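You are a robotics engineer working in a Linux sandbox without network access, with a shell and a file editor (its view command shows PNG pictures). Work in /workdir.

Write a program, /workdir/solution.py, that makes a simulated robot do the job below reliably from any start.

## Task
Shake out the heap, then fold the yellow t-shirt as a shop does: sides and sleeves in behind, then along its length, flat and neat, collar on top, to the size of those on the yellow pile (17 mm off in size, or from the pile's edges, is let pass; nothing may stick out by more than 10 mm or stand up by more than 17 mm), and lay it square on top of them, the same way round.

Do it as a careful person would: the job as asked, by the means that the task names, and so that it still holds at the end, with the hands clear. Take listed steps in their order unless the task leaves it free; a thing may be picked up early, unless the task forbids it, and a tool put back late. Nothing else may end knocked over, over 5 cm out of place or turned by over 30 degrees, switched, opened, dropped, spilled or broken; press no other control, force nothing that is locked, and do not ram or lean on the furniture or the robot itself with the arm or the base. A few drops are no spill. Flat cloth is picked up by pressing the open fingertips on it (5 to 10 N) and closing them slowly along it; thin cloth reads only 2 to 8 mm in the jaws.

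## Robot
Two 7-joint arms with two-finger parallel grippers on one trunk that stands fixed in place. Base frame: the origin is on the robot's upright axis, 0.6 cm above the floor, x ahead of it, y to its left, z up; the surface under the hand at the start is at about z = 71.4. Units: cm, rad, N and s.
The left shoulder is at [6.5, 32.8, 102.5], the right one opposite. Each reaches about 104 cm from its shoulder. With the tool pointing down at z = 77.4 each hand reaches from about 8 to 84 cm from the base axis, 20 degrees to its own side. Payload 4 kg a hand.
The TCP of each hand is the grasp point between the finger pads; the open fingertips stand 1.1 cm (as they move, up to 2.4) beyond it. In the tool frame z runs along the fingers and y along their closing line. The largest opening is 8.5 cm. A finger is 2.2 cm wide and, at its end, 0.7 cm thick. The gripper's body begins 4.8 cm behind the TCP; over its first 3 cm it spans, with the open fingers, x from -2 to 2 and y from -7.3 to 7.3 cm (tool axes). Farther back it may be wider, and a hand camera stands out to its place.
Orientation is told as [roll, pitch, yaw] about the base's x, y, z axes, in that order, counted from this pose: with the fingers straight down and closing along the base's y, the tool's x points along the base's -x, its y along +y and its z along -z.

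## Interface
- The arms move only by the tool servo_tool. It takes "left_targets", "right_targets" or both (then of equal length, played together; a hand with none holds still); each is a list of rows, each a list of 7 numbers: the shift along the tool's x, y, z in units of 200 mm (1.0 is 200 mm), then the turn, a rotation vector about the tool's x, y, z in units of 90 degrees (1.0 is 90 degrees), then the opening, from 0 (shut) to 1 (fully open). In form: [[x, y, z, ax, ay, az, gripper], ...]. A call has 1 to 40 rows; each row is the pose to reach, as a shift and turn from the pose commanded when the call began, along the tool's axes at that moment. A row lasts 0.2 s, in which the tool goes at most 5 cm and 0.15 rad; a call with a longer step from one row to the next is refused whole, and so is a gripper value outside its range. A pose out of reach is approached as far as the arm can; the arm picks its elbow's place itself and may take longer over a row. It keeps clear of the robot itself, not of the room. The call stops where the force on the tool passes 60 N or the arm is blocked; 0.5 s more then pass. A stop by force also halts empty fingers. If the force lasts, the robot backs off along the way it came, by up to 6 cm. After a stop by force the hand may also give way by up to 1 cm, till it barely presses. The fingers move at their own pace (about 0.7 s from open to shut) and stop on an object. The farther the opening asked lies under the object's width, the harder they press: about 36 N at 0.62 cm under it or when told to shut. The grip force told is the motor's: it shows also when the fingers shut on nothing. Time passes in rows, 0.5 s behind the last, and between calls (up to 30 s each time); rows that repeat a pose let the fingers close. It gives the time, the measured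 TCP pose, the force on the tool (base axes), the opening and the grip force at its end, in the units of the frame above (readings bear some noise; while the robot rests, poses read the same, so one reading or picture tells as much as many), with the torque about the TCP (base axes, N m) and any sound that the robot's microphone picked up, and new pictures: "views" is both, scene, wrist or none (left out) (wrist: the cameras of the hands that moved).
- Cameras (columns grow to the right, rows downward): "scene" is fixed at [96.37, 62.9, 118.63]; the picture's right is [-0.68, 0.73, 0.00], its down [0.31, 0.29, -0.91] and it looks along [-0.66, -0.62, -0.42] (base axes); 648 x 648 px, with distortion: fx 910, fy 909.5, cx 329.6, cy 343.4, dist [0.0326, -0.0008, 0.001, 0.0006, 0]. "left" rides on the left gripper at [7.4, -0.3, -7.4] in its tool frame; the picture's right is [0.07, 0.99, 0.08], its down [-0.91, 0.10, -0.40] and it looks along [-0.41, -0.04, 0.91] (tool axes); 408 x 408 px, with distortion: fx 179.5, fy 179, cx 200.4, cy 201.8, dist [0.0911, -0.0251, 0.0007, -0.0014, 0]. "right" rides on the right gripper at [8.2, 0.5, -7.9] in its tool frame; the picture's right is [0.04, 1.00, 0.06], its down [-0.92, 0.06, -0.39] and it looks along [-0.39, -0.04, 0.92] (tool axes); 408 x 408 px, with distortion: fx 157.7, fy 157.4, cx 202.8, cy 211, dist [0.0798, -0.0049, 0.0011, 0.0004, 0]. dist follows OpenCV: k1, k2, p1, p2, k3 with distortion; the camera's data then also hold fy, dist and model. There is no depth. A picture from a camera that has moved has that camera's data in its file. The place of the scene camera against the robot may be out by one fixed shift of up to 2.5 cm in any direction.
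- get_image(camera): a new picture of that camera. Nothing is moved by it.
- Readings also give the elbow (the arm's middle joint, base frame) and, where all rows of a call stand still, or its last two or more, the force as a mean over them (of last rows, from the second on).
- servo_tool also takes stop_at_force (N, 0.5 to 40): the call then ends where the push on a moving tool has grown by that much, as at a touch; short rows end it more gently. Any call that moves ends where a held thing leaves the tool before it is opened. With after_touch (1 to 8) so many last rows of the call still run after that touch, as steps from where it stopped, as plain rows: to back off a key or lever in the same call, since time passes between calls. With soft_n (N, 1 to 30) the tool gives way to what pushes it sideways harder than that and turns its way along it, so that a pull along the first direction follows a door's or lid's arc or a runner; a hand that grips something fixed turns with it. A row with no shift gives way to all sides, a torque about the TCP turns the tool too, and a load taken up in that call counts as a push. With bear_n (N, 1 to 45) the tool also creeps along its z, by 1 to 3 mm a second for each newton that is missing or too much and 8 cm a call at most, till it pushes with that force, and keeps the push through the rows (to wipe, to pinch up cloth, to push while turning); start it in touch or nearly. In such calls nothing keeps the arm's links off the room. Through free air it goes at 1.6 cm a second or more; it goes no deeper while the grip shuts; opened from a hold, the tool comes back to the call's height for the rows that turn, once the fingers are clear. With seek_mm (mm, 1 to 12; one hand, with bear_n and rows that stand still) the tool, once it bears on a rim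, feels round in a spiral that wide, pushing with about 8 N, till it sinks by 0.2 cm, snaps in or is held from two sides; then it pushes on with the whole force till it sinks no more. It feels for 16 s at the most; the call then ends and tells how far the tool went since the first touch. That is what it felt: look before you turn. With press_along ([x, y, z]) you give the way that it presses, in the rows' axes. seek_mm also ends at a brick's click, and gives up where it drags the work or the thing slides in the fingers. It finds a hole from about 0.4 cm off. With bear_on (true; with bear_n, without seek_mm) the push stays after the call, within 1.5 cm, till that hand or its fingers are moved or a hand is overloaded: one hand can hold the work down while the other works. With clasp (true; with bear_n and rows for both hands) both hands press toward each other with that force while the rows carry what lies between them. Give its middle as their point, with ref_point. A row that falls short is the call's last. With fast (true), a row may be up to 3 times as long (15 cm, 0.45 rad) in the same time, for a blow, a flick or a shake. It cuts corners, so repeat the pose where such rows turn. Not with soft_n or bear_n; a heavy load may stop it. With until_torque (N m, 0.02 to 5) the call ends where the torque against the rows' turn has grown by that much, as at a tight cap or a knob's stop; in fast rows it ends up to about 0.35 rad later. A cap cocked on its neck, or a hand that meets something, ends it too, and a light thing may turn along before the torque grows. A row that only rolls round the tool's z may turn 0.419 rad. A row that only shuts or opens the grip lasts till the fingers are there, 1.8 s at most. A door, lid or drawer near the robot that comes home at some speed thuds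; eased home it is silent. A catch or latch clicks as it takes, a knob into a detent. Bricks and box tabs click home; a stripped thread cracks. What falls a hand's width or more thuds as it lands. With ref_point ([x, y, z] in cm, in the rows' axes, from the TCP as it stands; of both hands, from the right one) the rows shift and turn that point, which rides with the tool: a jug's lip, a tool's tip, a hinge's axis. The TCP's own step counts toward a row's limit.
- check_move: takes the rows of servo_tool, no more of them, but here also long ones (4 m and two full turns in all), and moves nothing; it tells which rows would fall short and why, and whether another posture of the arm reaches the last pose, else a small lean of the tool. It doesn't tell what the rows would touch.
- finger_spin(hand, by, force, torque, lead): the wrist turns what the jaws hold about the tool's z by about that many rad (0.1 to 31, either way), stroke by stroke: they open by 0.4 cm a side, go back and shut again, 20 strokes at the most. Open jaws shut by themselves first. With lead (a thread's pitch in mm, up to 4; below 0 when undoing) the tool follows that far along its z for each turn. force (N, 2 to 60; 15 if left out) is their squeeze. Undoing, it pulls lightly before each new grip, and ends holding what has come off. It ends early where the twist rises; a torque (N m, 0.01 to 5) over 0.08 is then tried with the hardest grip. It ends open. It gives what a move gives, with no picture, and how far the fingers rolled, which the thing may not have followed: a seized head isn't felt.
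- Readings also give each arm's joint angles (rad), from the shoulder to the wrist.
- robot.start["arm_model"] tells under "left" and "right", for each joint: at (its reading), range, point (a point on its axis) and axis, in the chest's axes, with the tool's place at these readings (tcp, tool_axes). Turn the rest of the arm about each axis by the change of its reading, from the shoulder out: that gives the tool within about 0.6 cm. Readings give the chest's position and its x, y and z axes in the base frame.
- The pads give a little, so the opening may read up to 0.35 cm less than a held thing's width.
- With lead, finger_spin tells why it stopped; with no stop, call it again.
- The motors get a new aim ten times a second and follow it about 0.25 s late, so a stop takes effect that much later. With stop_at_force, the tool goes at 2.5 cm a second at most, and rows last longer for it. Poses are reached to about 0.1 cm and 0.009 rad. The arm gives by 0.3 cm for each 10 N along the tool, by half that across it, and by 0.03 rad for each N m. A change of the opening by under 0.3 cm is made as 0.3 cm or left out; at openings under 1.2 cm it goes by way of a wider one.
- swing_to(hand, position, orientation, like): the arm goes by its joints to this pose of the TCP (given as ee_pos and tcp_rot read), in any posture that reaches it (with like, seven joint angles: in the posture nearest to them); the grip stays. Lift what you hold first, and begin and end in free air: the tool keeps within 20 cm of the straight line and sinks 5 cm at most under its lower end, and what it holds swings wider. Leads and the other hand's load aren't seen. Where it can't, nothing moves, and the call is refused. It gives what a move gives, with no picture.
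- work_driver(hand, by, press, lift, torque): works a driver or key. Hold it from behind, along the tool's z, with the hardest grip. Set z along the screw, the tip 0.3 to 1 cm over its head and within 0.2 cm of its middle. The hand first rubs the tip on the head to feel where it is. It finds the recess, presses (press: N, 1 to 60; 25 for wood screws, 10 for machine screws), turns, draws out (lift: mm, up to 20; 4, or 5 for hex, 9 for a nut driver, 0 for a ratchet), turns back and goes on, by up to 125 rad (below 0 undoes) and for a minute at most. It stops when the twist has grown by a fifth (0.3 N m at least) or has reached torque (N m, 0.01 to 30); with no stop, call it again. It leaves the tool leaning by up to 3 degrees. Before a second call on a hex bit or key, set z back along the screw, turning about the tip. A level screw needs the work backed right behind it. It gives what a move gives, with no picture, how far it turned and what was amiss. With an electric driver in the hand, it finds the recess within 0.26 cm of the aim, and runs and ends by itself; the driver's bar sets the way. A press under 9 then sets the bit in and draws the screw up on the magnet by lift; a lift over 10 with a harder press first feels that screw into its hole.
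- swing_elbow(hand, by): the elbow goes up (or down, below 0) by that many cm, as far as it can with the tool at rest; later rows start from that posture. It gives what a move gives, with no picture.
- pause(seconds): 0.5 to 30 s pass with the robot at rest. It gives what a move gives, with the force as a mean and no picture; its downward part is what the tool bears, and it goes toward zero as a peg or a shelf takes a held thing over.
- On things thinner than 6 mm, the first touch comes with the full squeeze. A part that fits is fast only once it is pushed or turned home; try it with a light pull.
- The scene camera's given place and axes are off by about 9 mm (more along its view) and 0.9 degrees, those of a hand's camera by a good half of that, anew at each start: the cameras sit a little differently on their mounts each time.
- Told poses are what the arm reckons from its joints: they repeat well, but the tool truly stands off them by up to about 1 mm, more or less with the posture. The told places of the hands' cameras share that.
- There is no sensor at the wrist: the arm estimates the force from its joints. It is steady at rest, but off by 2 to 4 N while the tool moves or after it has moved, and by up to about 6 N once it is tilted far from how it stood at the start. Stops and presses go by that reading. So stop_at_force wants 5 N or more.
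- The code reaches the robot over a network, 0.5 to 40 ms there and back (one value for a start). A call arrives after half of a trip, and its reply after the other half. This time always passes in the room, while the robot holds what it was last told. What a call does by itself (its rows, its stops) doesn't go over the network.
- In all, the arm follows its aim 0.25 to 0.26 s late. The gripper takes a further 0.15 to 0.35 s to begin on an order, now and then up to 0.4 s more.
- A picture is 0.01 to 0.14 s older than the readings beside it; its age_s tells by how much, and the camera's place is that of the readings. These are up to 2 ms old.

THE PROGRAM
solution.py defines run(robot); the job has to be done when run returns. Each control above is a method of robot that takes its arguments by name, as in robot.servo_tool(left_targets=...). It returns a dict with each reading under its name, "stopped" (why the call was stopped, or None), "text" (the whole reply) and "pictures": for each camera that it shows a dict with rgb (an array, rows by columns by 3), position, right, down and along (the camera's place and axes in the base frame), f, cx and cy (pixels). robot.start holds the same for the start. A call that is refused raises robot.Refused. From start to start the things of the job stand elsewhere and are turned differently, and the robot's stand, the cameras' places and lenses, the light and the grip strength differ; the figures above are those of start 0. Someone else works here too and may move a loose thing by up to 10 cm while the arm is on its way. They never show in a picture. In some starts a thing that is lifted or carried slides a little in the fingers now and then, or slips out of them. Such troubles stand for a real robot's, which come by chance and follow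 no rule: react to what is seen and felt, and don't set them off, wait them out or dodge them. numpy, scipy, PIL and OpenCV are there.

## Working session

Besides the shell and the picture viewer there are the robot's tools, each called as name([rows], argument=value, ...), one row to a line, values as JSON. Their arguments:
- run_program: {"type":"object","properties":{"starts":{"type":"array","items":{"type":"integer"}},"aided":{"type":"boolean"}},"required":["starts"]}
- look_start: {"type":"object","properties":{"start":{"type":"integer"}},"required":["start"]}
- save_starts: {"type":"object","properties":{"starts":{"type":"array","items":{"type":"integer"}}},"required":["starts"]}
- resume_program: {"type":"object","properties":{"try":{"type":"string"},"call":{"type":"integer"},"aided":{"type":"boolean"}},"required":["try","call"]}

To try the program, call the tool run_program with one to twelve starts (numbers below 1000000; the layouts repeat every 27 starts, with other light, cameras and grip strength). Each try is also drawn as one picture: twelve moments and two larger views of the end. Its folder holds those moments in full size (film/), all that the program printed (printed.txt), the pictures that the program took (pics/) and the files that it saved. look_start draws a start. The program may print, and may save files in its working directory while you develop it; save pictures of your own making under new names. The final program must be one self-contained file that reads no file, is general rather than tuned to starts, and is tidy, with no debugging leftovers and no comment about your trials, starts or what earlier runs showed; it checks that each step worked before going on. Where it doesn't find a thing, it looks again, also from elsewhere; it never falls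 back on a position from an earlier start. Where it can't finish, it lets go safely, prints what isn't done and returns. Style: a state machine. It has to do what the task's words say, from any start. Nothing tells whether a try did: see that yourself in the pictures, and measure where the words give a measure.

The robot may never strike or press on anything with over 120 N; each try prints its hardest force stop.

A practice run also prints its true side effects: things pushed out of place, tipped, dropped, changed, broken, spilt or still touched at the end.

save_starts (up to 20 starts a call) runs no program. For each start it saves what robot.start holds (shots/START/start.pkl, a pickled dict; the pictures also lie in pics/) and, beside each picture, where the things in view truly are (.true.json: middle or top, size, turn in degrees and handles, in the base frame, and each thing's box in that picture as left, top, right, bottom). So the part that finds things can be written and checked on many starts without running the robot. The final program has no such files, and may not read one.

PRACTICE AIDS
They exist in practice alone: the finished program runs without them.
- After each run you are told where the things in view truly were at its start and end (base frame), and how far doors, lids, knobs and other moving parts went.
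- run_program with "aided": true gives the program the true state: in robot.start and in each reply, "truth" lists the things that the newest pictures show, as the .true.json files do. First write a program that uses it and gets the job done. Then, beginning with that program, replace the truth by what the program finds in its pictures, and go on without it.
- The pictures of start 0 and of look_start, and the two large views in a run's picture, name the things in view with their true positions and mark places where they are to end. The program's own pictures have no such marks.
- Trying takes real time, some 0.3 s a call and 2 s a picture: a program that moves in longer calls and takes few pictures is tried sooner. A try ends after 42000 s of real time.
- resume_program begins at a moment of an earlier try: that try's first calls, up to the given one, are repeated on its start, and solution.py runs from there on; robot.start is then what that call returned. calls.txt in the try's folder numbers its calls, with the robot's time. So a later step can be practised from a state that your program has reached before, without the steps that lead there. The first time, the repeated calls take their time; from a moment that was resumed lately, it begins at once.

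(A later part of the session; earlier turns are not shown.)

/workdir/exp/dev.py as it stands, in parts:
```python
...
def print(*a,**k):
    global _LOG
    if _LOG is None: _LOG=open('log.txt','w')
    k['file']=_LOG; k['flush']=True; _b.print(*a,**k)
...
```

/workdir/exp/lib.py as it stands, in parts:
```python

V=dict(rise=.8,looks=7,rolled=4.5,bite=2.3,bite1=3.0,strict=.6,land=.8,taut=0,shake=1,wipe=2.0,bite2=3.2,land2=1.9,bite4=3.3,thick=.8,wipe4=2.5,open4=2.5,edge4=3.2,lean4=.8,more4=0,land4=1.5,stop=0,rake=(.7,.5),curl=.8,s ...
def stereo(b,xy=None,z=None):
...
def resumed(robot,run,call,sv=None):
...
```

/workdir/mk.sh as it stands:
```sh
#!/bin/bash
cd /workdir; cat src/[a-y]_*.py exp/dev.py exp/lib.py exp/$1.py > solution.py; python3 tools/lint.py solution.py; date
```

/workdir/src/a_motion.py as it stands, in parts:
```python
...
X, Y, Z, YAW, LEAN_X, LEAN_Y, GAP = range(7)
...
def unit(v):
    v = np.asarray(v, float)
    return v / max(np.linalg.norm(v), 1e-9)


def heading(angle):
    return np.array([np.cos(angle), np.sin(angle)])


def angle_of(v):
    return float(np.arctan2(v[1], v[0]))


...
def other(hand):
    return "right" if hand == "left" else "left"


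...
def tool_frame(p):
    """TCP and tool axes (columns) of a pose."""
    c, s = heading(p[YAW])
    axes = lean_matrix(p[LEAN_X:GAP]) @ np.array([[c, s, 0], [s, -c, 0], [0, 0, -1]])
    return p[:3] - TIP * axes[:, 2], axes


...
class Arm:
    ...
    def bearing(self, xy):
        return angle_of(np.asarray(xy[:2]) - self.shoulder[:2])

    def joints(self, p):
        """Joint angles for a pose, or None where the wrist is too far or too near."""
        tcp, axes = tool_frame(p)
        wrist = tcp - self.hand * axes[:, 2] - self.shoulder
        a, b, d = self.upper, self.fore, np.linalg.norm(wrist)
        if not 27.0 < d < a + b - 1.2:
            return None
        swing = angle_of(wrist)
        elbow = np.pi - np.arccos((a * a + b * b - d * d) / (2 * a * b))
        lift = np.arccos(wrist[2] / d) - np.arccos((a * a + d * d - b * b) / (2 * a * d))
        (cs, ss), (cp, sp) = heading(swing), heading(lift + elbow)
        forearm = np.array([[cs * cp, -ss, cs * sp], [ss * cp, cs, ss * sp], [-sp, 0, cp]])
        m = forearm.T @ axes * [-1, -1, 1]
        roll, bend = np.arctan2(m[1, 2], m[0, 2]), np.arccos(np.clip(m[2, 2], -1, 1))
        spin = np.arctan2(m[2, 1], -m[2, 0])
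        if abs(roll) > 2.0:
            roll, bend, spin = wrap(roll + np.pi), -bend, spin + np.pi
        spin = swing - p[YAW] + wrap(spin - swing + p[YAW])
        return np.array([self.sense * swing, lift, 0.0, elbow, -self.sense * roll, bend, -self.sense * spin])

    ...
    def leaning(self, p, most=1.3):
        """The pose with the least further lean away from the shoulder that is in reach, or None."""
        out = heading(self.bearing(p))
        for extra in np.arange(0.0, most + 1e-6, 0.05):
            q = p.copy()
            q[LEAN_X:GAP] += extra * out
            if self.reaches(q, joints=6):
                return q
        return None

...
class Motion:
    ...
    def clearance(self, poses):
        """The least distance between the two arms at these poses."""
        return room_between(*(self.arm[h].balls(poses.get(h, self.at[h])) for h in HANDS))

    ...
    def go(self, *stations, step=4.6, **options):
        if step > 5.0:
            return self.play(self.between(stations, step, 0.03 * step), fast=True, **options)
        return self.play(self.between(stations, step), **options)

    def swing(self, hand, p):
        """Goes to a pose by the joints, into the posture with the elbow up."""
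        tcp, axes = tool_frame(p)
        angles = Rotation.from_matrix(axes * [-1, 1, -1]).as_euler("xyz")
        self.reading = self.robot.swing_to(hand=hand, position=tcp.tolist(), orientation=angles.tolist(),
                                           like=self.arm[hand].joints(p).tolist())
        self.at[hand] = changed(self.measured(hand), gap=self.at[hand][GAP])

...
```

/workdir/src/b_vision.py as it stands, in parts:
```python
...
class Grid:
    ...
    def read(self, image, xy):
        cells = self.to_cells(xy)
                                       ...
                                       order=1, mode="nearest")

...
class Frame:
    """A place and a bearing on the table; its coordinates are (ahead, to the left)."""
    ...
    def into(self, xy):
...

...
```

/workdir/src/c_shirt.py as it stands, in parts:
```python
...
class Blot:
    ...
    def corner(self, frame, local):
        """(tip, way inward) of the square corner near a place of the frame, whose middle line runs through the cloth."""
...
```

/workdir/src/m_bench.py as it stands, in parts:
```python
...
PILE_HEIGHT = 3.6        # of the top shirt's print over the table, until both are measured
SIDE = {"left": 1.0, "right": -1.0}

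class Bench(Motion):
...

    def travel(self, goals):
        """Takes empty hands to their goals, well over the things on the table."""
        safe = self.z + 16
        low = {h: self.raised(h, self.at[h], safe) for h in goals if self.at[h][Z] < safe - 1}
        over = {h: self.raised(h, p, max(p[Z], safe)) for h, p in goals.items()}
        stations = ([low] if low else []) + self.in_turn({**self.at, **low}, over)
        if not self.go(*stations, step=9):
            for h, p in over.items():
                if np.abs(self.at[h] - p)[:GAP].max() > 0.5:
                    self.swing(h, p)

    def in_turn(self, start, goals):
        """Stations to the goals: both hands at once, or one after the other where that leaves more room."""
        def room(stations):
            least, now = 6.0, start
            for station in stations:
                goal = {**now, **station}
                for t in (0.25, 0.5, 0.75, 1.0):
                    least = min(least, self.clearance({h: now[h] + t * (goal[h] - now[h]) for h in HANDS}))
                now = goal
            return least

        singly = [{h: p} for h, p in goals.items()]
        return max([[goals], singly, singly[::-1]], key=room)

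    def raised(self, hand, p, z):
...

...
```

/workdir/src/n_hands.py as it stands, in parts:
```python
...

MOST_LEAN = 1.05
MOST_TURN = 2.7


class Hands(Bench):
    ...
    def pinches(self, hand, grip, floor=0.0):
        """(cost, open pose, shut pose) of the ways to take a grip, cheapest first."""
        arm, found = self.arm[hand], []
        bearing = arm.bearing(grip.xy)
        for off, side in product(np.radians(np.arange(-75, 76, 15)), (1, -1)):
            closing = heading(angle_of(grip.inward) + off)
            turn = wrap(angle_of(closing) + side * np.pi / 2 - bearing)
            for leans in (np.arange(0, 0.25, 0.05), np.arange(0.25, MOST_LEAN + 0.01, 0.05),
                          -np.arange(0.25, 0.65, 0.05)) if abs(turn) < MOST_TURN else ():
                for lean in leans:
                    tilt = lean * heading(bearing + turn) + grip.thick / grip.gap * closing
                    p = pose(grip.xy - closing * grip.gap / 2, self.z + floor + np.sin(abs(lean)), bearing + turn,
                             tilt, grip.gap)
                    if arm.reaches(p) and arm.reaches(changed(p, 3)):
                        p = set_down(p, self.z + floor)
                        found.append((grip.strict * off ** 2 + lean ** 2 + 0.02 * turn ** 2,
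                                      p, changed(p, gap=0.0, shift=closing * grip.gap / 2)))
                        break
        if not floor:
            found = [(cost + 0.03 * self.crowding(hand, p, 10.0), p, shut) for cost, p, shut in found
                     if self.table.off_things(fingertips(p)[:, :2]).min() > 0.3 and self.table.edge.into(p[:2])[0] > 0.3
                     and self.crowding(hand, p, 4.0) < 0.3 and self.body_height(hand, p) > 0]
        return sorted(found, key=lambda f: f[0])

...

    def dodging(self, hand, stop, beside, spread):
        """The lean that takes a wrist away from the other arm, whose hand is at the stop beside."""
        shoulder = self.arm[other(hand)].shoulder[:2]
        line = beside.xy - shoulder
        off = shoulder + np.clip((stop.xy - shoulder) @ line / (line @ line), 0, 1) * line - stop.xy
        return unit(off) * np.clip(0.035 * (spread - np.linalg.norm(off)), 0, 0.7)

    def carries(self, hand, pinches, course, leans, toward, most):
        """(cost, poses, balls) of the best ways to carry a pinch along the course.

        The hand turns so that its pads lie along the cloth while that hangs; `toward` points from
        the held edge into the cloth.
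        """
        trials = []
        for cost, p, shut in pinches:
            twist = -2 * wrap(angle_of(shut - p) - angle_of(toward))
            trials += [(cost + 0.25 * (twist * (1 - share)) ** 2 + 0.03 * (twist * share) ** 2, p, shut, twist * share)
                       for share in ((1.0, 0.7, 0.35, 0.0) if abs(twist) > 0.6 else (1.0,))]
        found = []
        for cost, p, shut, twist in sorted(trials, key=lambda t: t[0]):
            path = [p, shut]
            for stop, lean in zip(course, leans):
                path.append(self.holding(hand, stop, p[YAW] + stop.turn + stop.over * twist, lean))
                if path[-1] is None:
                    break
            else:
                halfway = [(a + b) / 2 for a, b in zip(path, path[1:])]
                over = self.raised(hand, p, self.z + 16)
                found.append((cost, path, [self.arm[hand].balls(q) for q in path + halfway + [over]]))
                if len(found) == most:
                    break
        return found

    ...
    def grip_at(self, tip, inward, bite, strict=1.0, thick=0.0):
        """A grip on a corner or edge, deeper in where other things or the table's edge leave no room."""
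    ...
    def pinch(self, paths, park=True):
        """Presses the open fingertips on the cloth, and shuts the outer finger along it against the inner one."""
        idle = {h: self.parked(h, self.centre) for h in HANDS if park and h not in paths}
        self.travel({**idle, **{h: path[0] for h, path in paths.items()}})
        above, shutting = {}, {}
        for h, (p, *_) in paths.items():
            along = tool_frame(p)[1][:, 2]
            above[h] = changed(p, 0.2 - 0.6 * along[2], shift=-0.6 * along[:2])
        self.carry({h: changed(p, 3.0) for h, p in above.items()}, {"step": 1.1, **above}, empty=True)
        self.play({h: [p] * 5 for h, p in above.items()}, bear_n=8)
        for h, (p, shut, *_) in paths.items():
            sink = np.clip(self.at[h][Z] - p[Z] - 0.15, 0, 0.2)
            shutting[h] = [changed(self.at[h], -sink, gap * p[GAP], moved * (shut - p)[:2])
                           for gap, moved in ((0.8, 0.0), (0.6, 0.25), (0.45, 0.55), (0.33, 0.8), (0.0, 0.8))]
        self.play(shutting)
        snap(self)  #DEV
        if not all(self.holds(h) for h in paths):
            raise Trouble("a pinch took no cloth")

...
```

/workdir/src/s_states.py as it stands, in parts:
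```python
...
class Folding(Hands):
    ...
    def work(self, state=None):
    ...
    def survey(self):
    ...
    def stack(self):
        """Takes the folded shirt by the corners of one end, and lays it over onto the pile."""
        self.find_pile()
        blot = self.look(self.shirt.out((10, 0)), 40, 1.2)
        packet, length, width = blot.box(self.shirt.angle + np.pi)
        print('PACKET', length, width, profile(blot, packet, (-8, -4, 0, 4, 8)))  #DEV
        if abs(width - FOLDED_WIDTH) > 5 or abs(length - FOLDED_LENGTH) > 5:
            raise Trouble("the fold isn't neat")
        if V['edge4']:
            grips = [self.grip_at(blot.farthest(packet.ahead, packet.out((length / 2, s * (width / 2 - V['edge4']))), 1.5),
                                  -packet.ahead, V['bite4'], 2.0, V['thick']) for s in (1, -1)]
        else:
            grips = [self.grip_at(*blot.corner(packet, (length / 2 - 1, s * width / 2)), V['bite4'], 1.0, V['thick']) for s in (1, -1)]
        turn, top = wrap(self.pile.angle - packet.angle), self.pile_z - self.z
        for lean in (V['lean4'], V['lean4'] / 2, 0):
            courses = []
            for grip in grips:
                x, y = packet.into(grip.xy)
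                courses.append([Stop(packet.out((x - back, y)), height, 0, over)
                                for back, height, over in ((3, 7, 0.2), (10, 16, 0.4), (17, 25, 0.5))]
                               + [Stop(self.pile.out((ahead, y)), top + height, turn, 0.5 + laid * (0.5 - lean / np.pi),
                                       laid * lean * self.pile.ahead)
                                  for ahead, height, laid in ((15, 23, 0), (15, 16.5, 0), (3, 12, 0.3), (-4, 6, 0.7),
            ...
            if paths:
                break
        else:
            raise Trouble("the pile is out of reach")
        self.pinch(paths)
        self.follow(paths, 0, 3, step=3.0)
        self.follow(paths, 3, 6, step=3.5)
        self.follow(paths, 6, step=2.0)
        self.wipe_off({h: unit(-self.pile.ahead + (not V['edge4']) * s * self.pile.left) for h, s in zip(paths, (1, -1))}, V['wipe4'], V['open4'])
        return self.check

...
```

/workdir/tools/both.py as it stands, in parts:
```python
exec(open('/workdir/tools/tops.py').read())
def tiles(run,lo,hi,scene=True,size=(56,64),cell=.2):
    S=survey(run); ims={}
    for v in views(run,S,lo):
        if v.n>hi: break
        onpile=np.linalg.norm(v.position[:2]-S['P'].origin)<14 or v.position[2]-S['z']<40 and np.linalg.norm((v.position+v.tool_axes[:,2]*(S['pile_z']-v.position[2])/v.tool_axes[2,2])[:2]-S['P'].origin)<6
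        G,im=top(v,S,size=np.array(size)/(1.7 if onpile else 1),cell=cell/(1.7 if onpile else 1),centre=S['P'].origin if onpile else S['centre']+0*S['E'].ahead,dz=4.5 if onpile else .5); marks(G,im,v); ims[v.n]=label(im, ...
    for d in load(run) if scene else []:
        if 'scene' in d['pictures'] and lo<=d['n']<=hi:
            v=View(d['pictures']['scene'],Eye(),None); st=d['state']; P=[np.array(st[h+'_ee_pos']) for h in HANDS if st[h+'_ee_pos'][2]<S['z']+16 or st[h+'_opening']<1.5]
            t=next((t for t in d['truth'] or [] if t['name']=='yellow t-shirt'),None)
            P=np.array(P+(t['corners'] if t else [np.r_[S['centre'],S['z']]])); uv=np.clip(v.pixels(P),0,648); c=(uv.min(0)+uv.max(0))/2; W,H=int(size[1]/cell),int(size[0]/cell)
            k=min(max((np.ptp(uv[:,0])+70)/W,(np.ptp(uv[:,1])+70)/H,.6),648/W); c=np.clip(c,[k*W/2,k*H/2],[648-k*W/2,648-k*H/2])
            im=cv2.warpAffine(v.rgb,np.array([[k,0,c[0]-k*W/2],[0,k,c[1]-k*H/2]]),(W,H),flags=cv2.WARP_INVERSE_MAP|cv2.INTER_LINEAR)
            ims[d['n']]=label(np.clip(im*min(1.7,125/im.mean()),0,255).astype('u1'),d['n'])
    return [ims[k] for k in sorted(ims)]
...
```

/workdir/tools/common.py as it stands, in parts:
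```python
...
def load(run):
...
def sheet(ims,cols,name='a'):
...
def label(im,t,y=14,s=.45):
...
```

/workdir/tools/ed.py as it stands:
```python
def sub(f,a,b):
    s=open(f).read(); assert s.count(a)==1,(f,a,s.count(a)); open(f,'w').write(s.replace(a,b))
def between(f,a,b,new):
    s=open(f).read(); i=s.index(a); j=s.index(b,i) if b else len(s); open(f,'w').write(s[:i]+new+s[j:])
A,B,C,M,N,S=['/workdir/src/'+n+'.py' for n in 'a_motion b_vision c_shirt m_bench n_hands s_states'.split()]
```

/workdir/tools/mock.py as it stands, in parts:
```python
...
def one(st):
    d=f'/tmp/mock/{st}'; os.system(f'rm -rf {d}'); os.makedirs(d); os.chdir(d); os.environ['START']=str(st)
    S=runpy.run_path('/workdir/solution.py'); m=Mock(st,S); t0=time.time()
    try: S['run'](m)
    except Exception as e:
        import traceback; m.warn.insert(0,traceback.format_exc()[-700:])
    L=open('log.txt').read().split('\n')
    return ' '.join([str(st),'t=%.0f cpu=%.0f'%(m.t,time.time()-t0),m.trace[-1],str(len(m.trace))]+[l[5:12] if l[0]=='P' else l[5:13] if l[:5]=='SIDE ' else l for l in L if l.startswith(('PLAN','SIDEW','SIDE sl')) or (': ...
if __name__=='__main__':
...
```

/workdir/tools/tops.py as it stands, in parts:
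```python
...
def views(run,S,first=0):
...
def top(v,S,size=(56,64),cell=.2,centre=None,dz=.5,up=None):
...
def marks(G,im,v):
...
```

```bash
cd /workdir && python3 - <<'E'
exec(open('tools/ed.py').read())
sub(A,'''        """The pose with the least further lean away from the shoulder that is in reach, or None."""
        out = heading(self.bearing(p))''','''        """The pose with the least further lean along the arm that is in reach, or None."""
        out = heading(self.bearing(p)) * (1 if np.linalg.norm(self.wrist(p)) > 33 else -1)''')
sub(A,'''    def joints(self, p):''','''    def wrist(self, p):
        """Where the wrist is, from the shoulder."""
        tcp, axes = tool_frame(p)
        return tcp - self.hand * axes[:, 2] - self.shoulder

    def joints(self, p):''')
sub(A,'''        tcp, axes = tool_frame(p)
        wrist = tcp - self.hand * axes[:, 2] - self.shoulder
        a, b''','''        wrist, axes = self.wrist(p), tool_frame(p)[1]
        a, b''')
sub(N,'''MOST_LEAN = 1.05
''','''LEANS = [np.arange(*limits) for limits in ((0, 0.24, 0.05), (0.25, 0.69, 0.05), (0.7, 1.06, 0.05), (-0.25, -0.64, -0.05))]
''')
sub(N,'''(np.arange(0, 0.25, 0.05), np.arange(0.25, MOST_LEAN + 0.01, 0.05),
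                          -np.arange(0.25, 0.65, 0.05)) if''','LEANS if')
between(N,'    def dodging','    def carries','''    def dodging(self, hand, stop, beside, spread):
        """The lean that takes a wrist away from the other arm, whose hand is at the stop beside."""
        shoulder = self.arm[other(hand)].shoulder[:2]
        line = Frame(shoulder, angle_of(beside.xy - shoulder))
        along, aside = line.into(stop.xy) - line.into(beside.xy)
        if along > 0:
            return unit(beside.xy - stop.xy) * np.clip(0.035 * (spread - np.hypot(along, aside)), 0, 0.7)
        lean = np.clip(0.035 * (spread - SIDE[hand] * aside), 0, 0.9)
        return lean * unit(-SIDE[hand] * line.left - along / 15 * heading(self.arm[hand].bearing(stop.xy)))

''')
sub(N,'''                halfway = [(a + b) / 2 for a, b in zip(path, path[1:])]
                over = self.raised(hand, p, self.z + 16)''','''                halfway = [(a + b) / 2 for a, b in zip(path, path[1:])]
                over = self.raised(hand, p, self.z + APPROACH)''')
sub(N,'MOST_TURN = 2.7\n','MOST_TURN = 2.7\nAPPROACH = 7.0           # the height from which two hands come down to a pinch\n')
sub(N,'''{h: path[0] for h, path in paths.items()}})''','''{h: path[0] for h, path in paths.items()}}, APPROACH if len(paths) > 1 else SAFE)''')
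between(M,'    def travel','    def in_turn','''    def travel(self, goals, least=SAFE):
        """Takes empty hands to their goals or over them, as high as the arms leave each other room for."""
        def lifted(poses, lowest):
            for height in np.linspace(SAFE, lowest, 4):
                high = {h: self.raised(h, p, max(p[Z], self.z + height)) for h, p in poses.items()}
                if self.clearance(high) > 2:
                    break
            return high

        low = lifted({h: self.at[h] for h in goals if self.at[h][Z] < self.z + SAFE - 1}, 7.0)
        over = lifted(goals, least)
        stations = ([low] if low else []) + self.in_turn({**self.at, **low}, over)
        if not self.go(*stations, step=9):
            for h, p in over.items():
                if np.abs(self.at[h] - p)[:GAP].max() > 0.5:
                    self.swing(h, p)

''')
sub(M,'SIDE = {','SAFE = 16.0              # the height at which empty hands pass over everything on the table\nSIDE = {')
between(S,"        if V['edge4']:","        turn, top =",'''        grips = [self.grip_at(*blot.corner(packet, (length / 2 - 1, s * width / 2)), V['bite4'], 1.0, V['thick']) for s in (1, -1)]
        grips = [g._replace(inward=unit(g.inward - V['edge4'] * packet.ahead)) for g in grips]
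''')
sub(S,"(not V['edge4']) * s","V['out4'] * s")
sub('exp/lib.py','bite4=3.3','bite4=3.8'); sub('exp/lib.py','edge4=3.2,lean4=.8','edge4=2,out4=.4,lean4=.5'); sub('exp/lib.py','spare=1.5','spare=99')
sub('tools/mock.py',"('PLAN','SIDEW','SIDE sl')","('PLAN','SIDE sl')")
sub('tools/mock.py',"l[0]!=' ')])+","l[0]!=' ')])[:250]+")
E
./mk.sh f2; time OMP_NUM_THREADS=1 python3 tools/mock.py 0 1 2 3 4 $(seq 6 26)
```

```text
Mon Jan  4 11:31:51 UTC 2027
0 t=245 cpu=10 check 17 0.39 20 1.29 20 1.14 20 1.29 20 0.84 20 slide 0  1.16 20 1.38 20 0.54 20
1 t=244 cpu=10 check 17 0.39 20 0.78 20 1.21 20 0.78 20 0.90 20 slide 0  1.03 20 1.42 20 0.84 20
2 t=247 cpu=10 check 17 0.38 20 0.45 20 1.67 20 0.45 20 0.53 20 slide 0  1.29 20 1.37 20 0.93 20
3 t=247 cpu=10 check 17 0.39 20 0.80 20 1.12 20 0.80 20 0.72 20 slide 0  1.20 20 1.36 20 0.86 20
4 t=247 cpu=10 check 17 0.38 20 0.45 20 1.20 20 0.45 20 0.59 20 slide 0  1.30 20 1.31 20 0.86 20
6 t=250 cpu=10 check 17 0.41 20 1.03 20 1.40 20 1.03 20 0.72 20 slide 0  1.47 20 1.57 20 0.54 20
7 t=242 cpu=10 check 17 0.40 20 1.02 20 1.21 20 1.02 20 0.67 20 slide 0  1.26 20 1.41 20 0.87 20
8 t=251 cpu=10 check 17 0.39 20 0.55 20 1.37 20 0.54 20 0.65 20 slide 0  1.22 20 1.45 20 0.68 20
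    reach right t=244.5 [58.96 -8.47 79.39 -1.74  0.49  0.12  0.3 ] 43.1 [ 0.5   0.67  0.    1.92  1.09  0.14 -3.3 ]
    reach right t=247.1 [54.53 -8.01 81.21 -1.71  0.56  0.1   2.5 ] 38.4 [ 0.61  0.59  0.    2.08  1.79  0.23 -4.06]
9 t=247 cpu=10 check 17 0.38 20 0.79 20 0.92 20 0.79 20 0.82 20 slide 0  1.01 20 1.16 20 0.65 20
10 t=261 cpu=10 check 17 0.40 20 0.65 20 1.19 20 0.69 20 0.73 20 slide 0  1.22 20 1.35 20 0.85 20
11 t=246 cpu=11 check 17 0.38 20 0.75 20 0.82 20 0.75 20 0.55 20 slide 0  1.15 20 1.08 20 0.64 20
12 t=246 cpu=10 check 17 0.40 20 0.46 20 1.80 20 0.46 20 0.61 20 slide 0  1.21 20 1.59 20 0.91 20
13 t=247 cpu=10 check 17 0.37 20 0.47 20 1.03 20 0.47 20 0.63 20 slide 0  1.33 20 1.30 20 0.87 20
14 t=249 cpu=10 check 17 0.39 20 0.54 20 1.21 20 0.54 20 0.65 20 slide 0  1.30 20 1.41 20 0.60 20
15 t=247 cpu=10 check 17 0.38 20 0.45 20 1.67 20 0.45 20 0.46 20 slide 0  1.37 20 1.42 20 0.85 20
16 t=245 cpu=10 check 17 0.39 20 1.04 20 0.89 20 1.04 20 1.01 20 slide 0  1.04 20 1.23 20 0.65 20
17 t=246 cpu=10 check 17 0.37 20 0.69 20 0.93 20 0.69 20 0.64 20 slide 0  1.15 20 1.05 20 0.85 20
18 t=244 cpu=10 check 17 0.38 20 0.45 20 1.45 20 0.45 20 0.48 20 slide 0  1.20 20 1.67 20 0.89 20
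19 t=251 cpu=10 check 17 0.39 20 1.06 20 1.23 20 1.05 20 0.72 20 slide 0  1.41 20 1.55 20 0.66 20
    reach left t=246.5 [ 53.6  -10.1   78.2    1.06   0.45  -0.34   2.5 ] 46.5 [ 0.77  0.77  0.    1.8   1.37  0.06 -3.18]
20 t=251 cpu=10 check 17 0.39 20 0.45 20 1.76 20 0.45 20 0.46 20 slide 0  1.44 20 1.68 20 0.90 20
21 t=252 cpu=9 check 17 0.39 20 0.45 20 1.72 20 0.45 20 0.53 20 slide 0  1.36 20 1.49 20 0.86 20
22 t=246 cpu=10 check 17 0.37 20 0.46 20 0.85 20 0.46 20 0.56 20 slide 0  1.16 20 1.09 20 0.85 20
23 t=244 cpu=9 check 17 0.39 20 1.58 20 1.59 20 1.70 20 0.82 20 slide 0  1.26 20 1.48 20 0.85 20
24 t=245 cpu=10 check 17 0.39 20 1.06 20 1.03 20 1.06 20 0.57 20 slide 0  1.42 20 1.36 20 0.87 20
25 t=250 cpu=10 check 17 0.40 20 1.32 20 1.40 20 1.32 20 0.50 20 slide 0  1.90 20 1.88 20 0.61 20
26 t=249 cpu=10 check 17 0.39 20 0.86 20 0.99 20 0.80 20 0.72 20 slide 0  1.16 20 1.29 20 0.84 20
real	2m10.071s
user	4m5.388s
sys	0m9.130s
```

```bash
cd /workdir && cat > rs.sh <<'E'
#!/bin/bash
# rs.sh RUN CALL 'variants'
cat > /workdir/exp/r.py <<F
def main(robot):
    V.update(dict($3)); print(" ",V); b,state=resumed(robot,'$1',$2); b.work(state)
F
/workdir/mk.sh r
E
chmod +x rs.sh; ./rs.sh 013_start2 132 'stop=1'
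```

```text
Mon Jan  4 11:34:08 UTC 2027
```

resume_program(try="013_start2", call=132, aided=true)

```text
start 2: the program ran to its end; ended at 353 s after 80 calls; force stops 0; side effects: none; picture: runs/014_start2/film.png
truly, at the start (base frame, cm): yellow t-shirt middle [54.2, 41.7, 75.6], its own corners (two of the hem, then the upper outer ends) [[51.4, 39.6, 72.9], [51.6, 42.4, 73.3], [50.5, 52.4, 73.8], [62.4, 38.9, 72.9]], the middle of its top edge [54.8, 44.7, 78.8], 19% lying open; welcome tray middle [43.5, 76.7, 74.0], turned -74.0 degrees
truly, at the end (base frame, cm): yellow t-shirt middle [71.6, 6.2, 78.0], its own corners (two of the hem, then the upper outer ends) [[77.5, 18.2, 77.3], [83.5, -0.9, 78.2], [74.9, 11.0, 78.4], [75.1, 3.9, 77.8]], the middle of its top edge [81.4, 11.2, 77.0], 31% lying open; folded yellow t-shirt middle [71.8, 4.9, 75.9], turned -69.0 degrees; folded yellow t-shirt middle [71.6, 6.1, 73.8], turned -71.0 degrees
```

```bash
cd /workdir; cat > tools/lg.sh <<'E'
grep -v -E "^   #|^      truth|^  \{" /workdir/runs/$1*/log.txt -h | sed -E 's/array//g; s/([0-9]\.[0-9]{2})[0-9]+/\1/g; s/ +/ /g' | cut -c1-${2:-260}; grep -h -E "^   #.*(reach|stopp|block|REFUS|short|slid|left the)" /workdir/runs/$1*/log.txt | cut -c1-400
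E
bash tools/lg.sh 014; python3 tools/pinches.py 014; python3 tools/both.py 014 2:0-100
```

```text
STATE smooth_sleeves 4
CUFFS [0.78 0.9 ]
STATE fold_first_side 4
PLAN 0.54 20 ('left', ([80.81, 23.58, 72.96, 0.8 , 0.14, 0.14, 3.5 ]), ([76.99, 33.18, 73.96, -0.21, 0. , 0. , 0. ])) ('right', ([52.37, 6.84, 72.65, 0.16, 0. , 0. , 4.2 ]), ([45.28, 30.96, 75.21, 0.43, 0.23, 0.58, 0. ]))
SIDE slide 0 moved [-0.5 0.16] -0.47 0.88 [(2, -15.9, 9.2), (10, -15.9, 9.3), (20, -15.9, 9.3), (30, -23.3, 9.5), (38, -16.9, 9.9)]
STATE fold_second_side 20
PLAN 1.27 20 ('left', ([73.55, 53.08, 73.02, -0.25, 0.24, -0.06, 3.5 ]), ([75.48, 42.07, 73.96, 0.75, 0. , 0. , 0. ])) ('right', ([39.76, 51.16, 73.31, 1.2 , 0.22, 0.56, 4.2 ]), ([47.44, 27.93, 74.74, -0.7 , 0.12, 0.31, 0. ]))
SIDE [(2, -9.9, 8.0), (10, -9.6, 8.5), (20, -9.5, 9.0), (30, -9.1, 9.4), (38, -8.7, 10.0)]
STATE fold_length 37
STRIP 44.65 18.18
PLAN 1.70 20 ('right', ([78.7 , 30.84, 73.73, 0.57, 0.67, 0.53, 4.4 ]), ([42.2 , 21.32, 75.19, 3.19, -0.09, 0.24, 0. ])) ('left', ([75.12, 46.93, 73.13, 2.67, 0.19, -0.18, 4.4 ]), ([37.79, 33.28, 75.22, 1.1 , 0.09, -0.24, 0. ]))
STATE stack 49
PACKET 22.19 19.81 [(-8, -9.0, 9.4), (-4, -10.0, 9.9), (0, -10.4, 10.0), (4, -10.1, 10.1), (8, -9.7, 10.2)]
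PLAN 0.94 20 ('left', ([54.84, 39.18, 73.04, -0.8 , -0.12, -0.11, 5. ]), ([61.94, 8.99, 78.84, -0.66, 0.55, -0.01, 0. ])) ('right', ([58.63, 23.59, 73.37, -1.84, -0.08, 0.33, 5. ]), ([67.33, -3.46, 78.72, -0.82, 0.37, 0.4 , 0. ]))
STATE check 70
RESULT [0.36 0.73] 17.74 24.49 19.93
 2   7 fold_first_side l lean 0.20 dF  6.6 z  0.23  0.27 o 0.28>0.28 | r lean 0.01 dF  7.8 z  0.08  0.14 o 0.24>0.20
 2  24 fold_second_side l lean 0.26 dF  6.9 z  0.17  0.18 o 0.20>0.16 | r lean 0.61 dF  6.4 z  0.15  0.15 o 0.24>0.24
 2  40 fold_length  l lean 0.27 dF  6.3 z  0.00  0.45 o 0.36>0.36 | r lean 0.85 dF  4.5 z -0.02  0.37 o 0.28>0.28
 2  59 stack        l lean 0.16 dF  6.1 z -0.03  0.98 o 0.64>0.60 | r lean 0.35 dF  7.3 z -0.11  0.93 o 0.64>0.60
```

View /workdir/view/a.png

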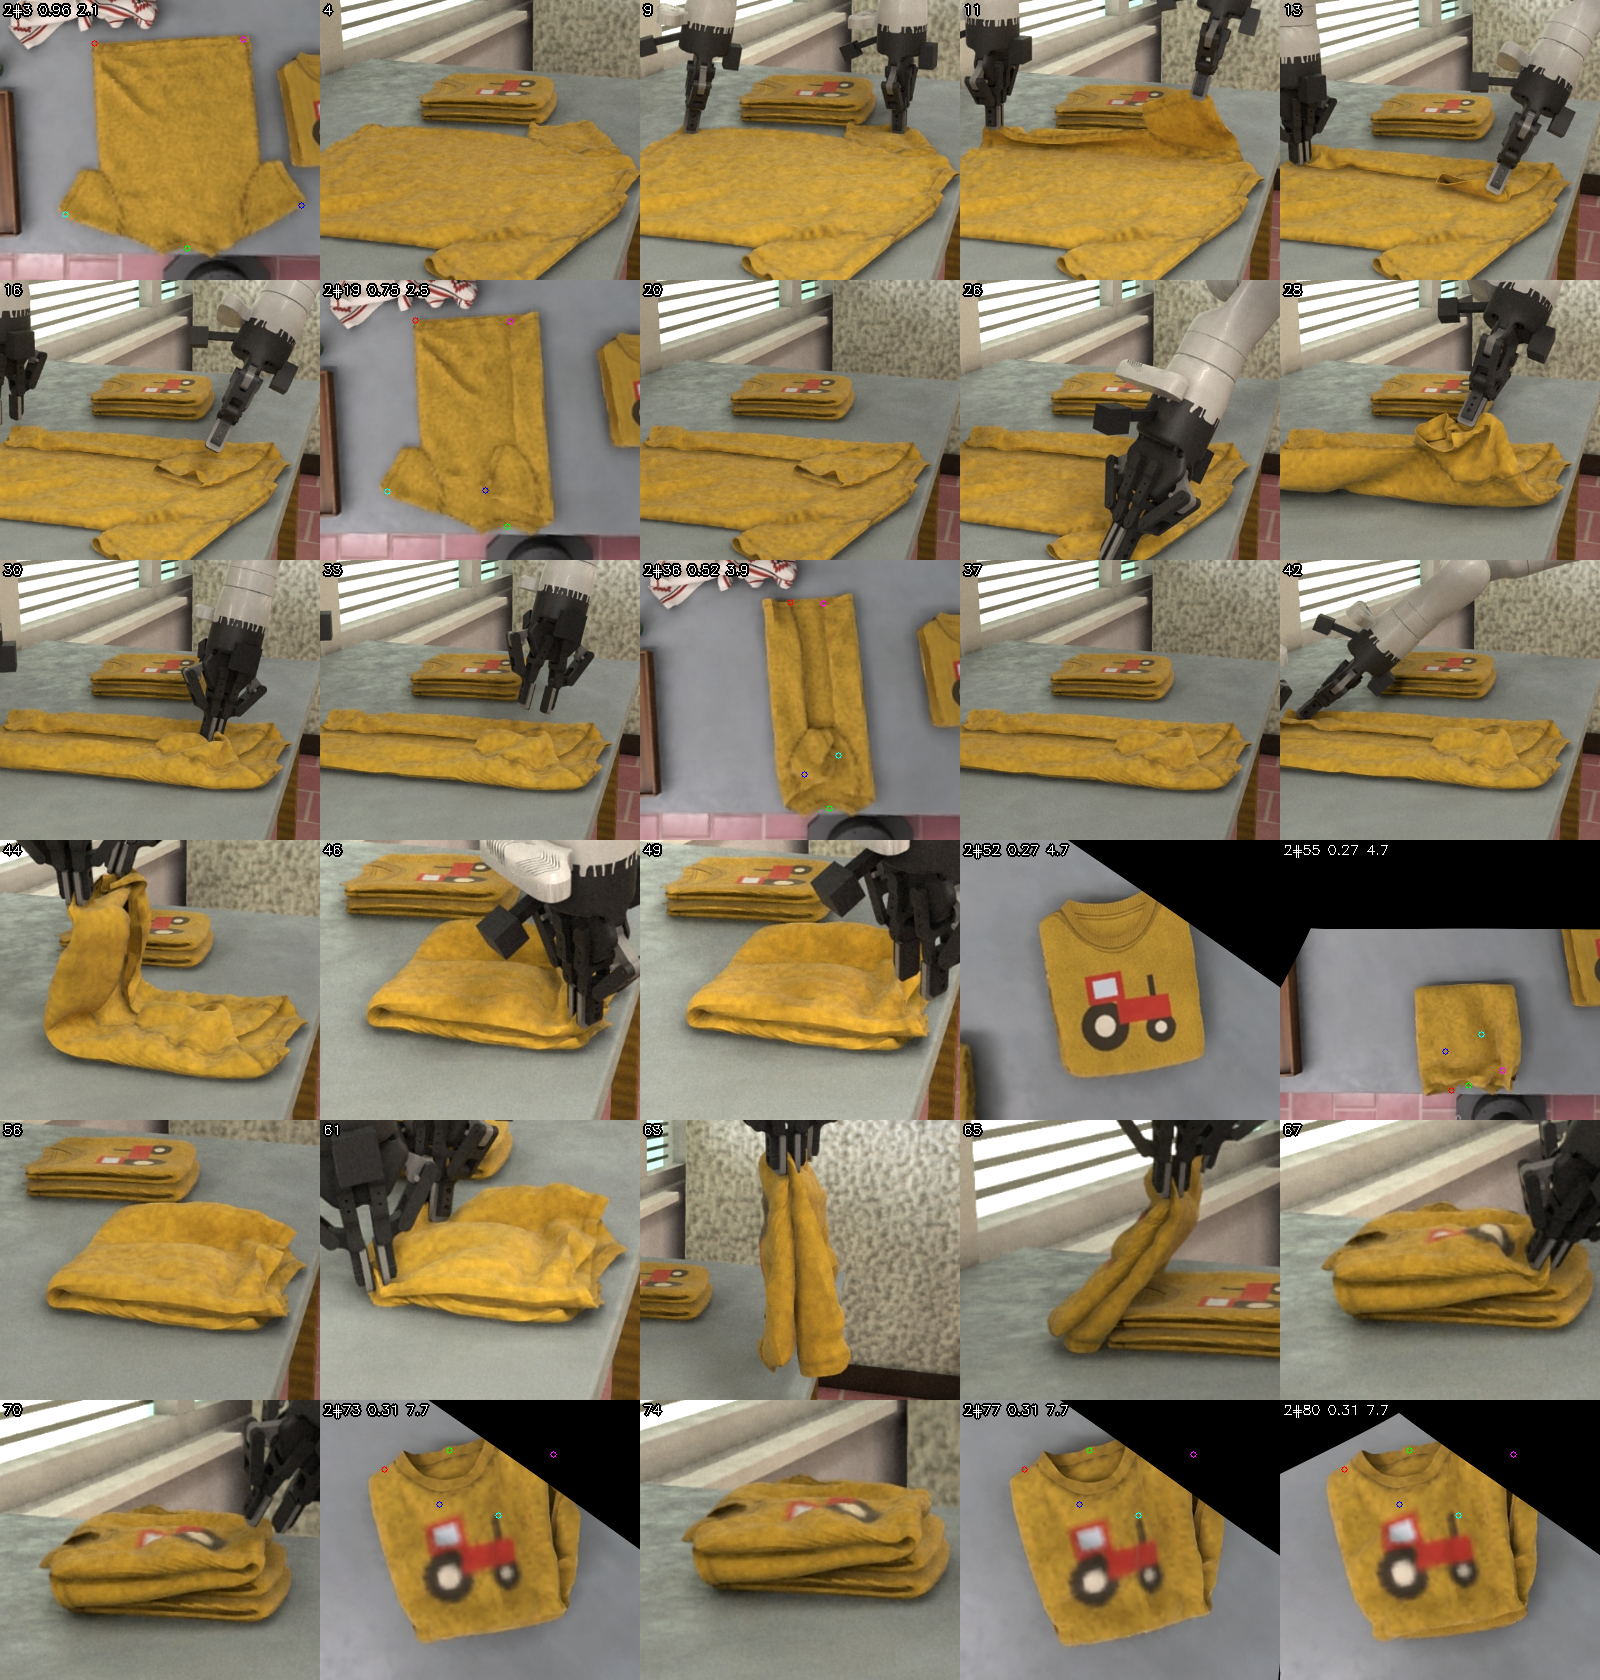

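```bash
cd /workdir && cat > tools/big.py <<'E'
exec(open('/workdir/tools/both.py').read().split("if __name__")[0])
# big.py RUN n n n ... ; RUN like 014_start2 ; may be repeated
T=[]; size=(36,40)
for a in sys.argv[1:]:
    if 'start' in a: run=a; S=survey(run); continue
    n=int(a); d=pickle.load(open(f'/workdir/runs/{run}/c{n:03d}.pkl','rb'))
    if 'scene' in d['pictures']: T+=tiles(run,n,n,True,size,.1,.4)
    else:
        v=next(views(run,S,n)); c=v.truth['centre']; k=1.35 if v.truth['lies_open']>.42 else .85
        G,im=top(v,S,np.array(size)*k+.01,.1*k,c,c[2]-S['z']+.5); marks(G,im,v); T.append(label(im,f'{run}#{n} top {v.truth["top_z"]-S["z"]:.1f} mean {c[2]-S["z"]:.1f}'))
sheet(T,min(4,len(T)))
E
sed -i 's/cell=.2):/cell=.2,kmin=.6):/; s#/H,.6),648/W)#/H,kmin),648/W)#' tools/both.py; python3 tools/big.py 014_start2 19 36 42 44 46 55 56 63; ls runs/014_start2/film
```

```text
00_0s.png
01_42s.png
02_67s.png
03_115s.png
04_165s.png
05_205s.png
06_252s.png
07_277s.png
08_301s.png
09_335s.png
10_342s.png
11_353s.png
```

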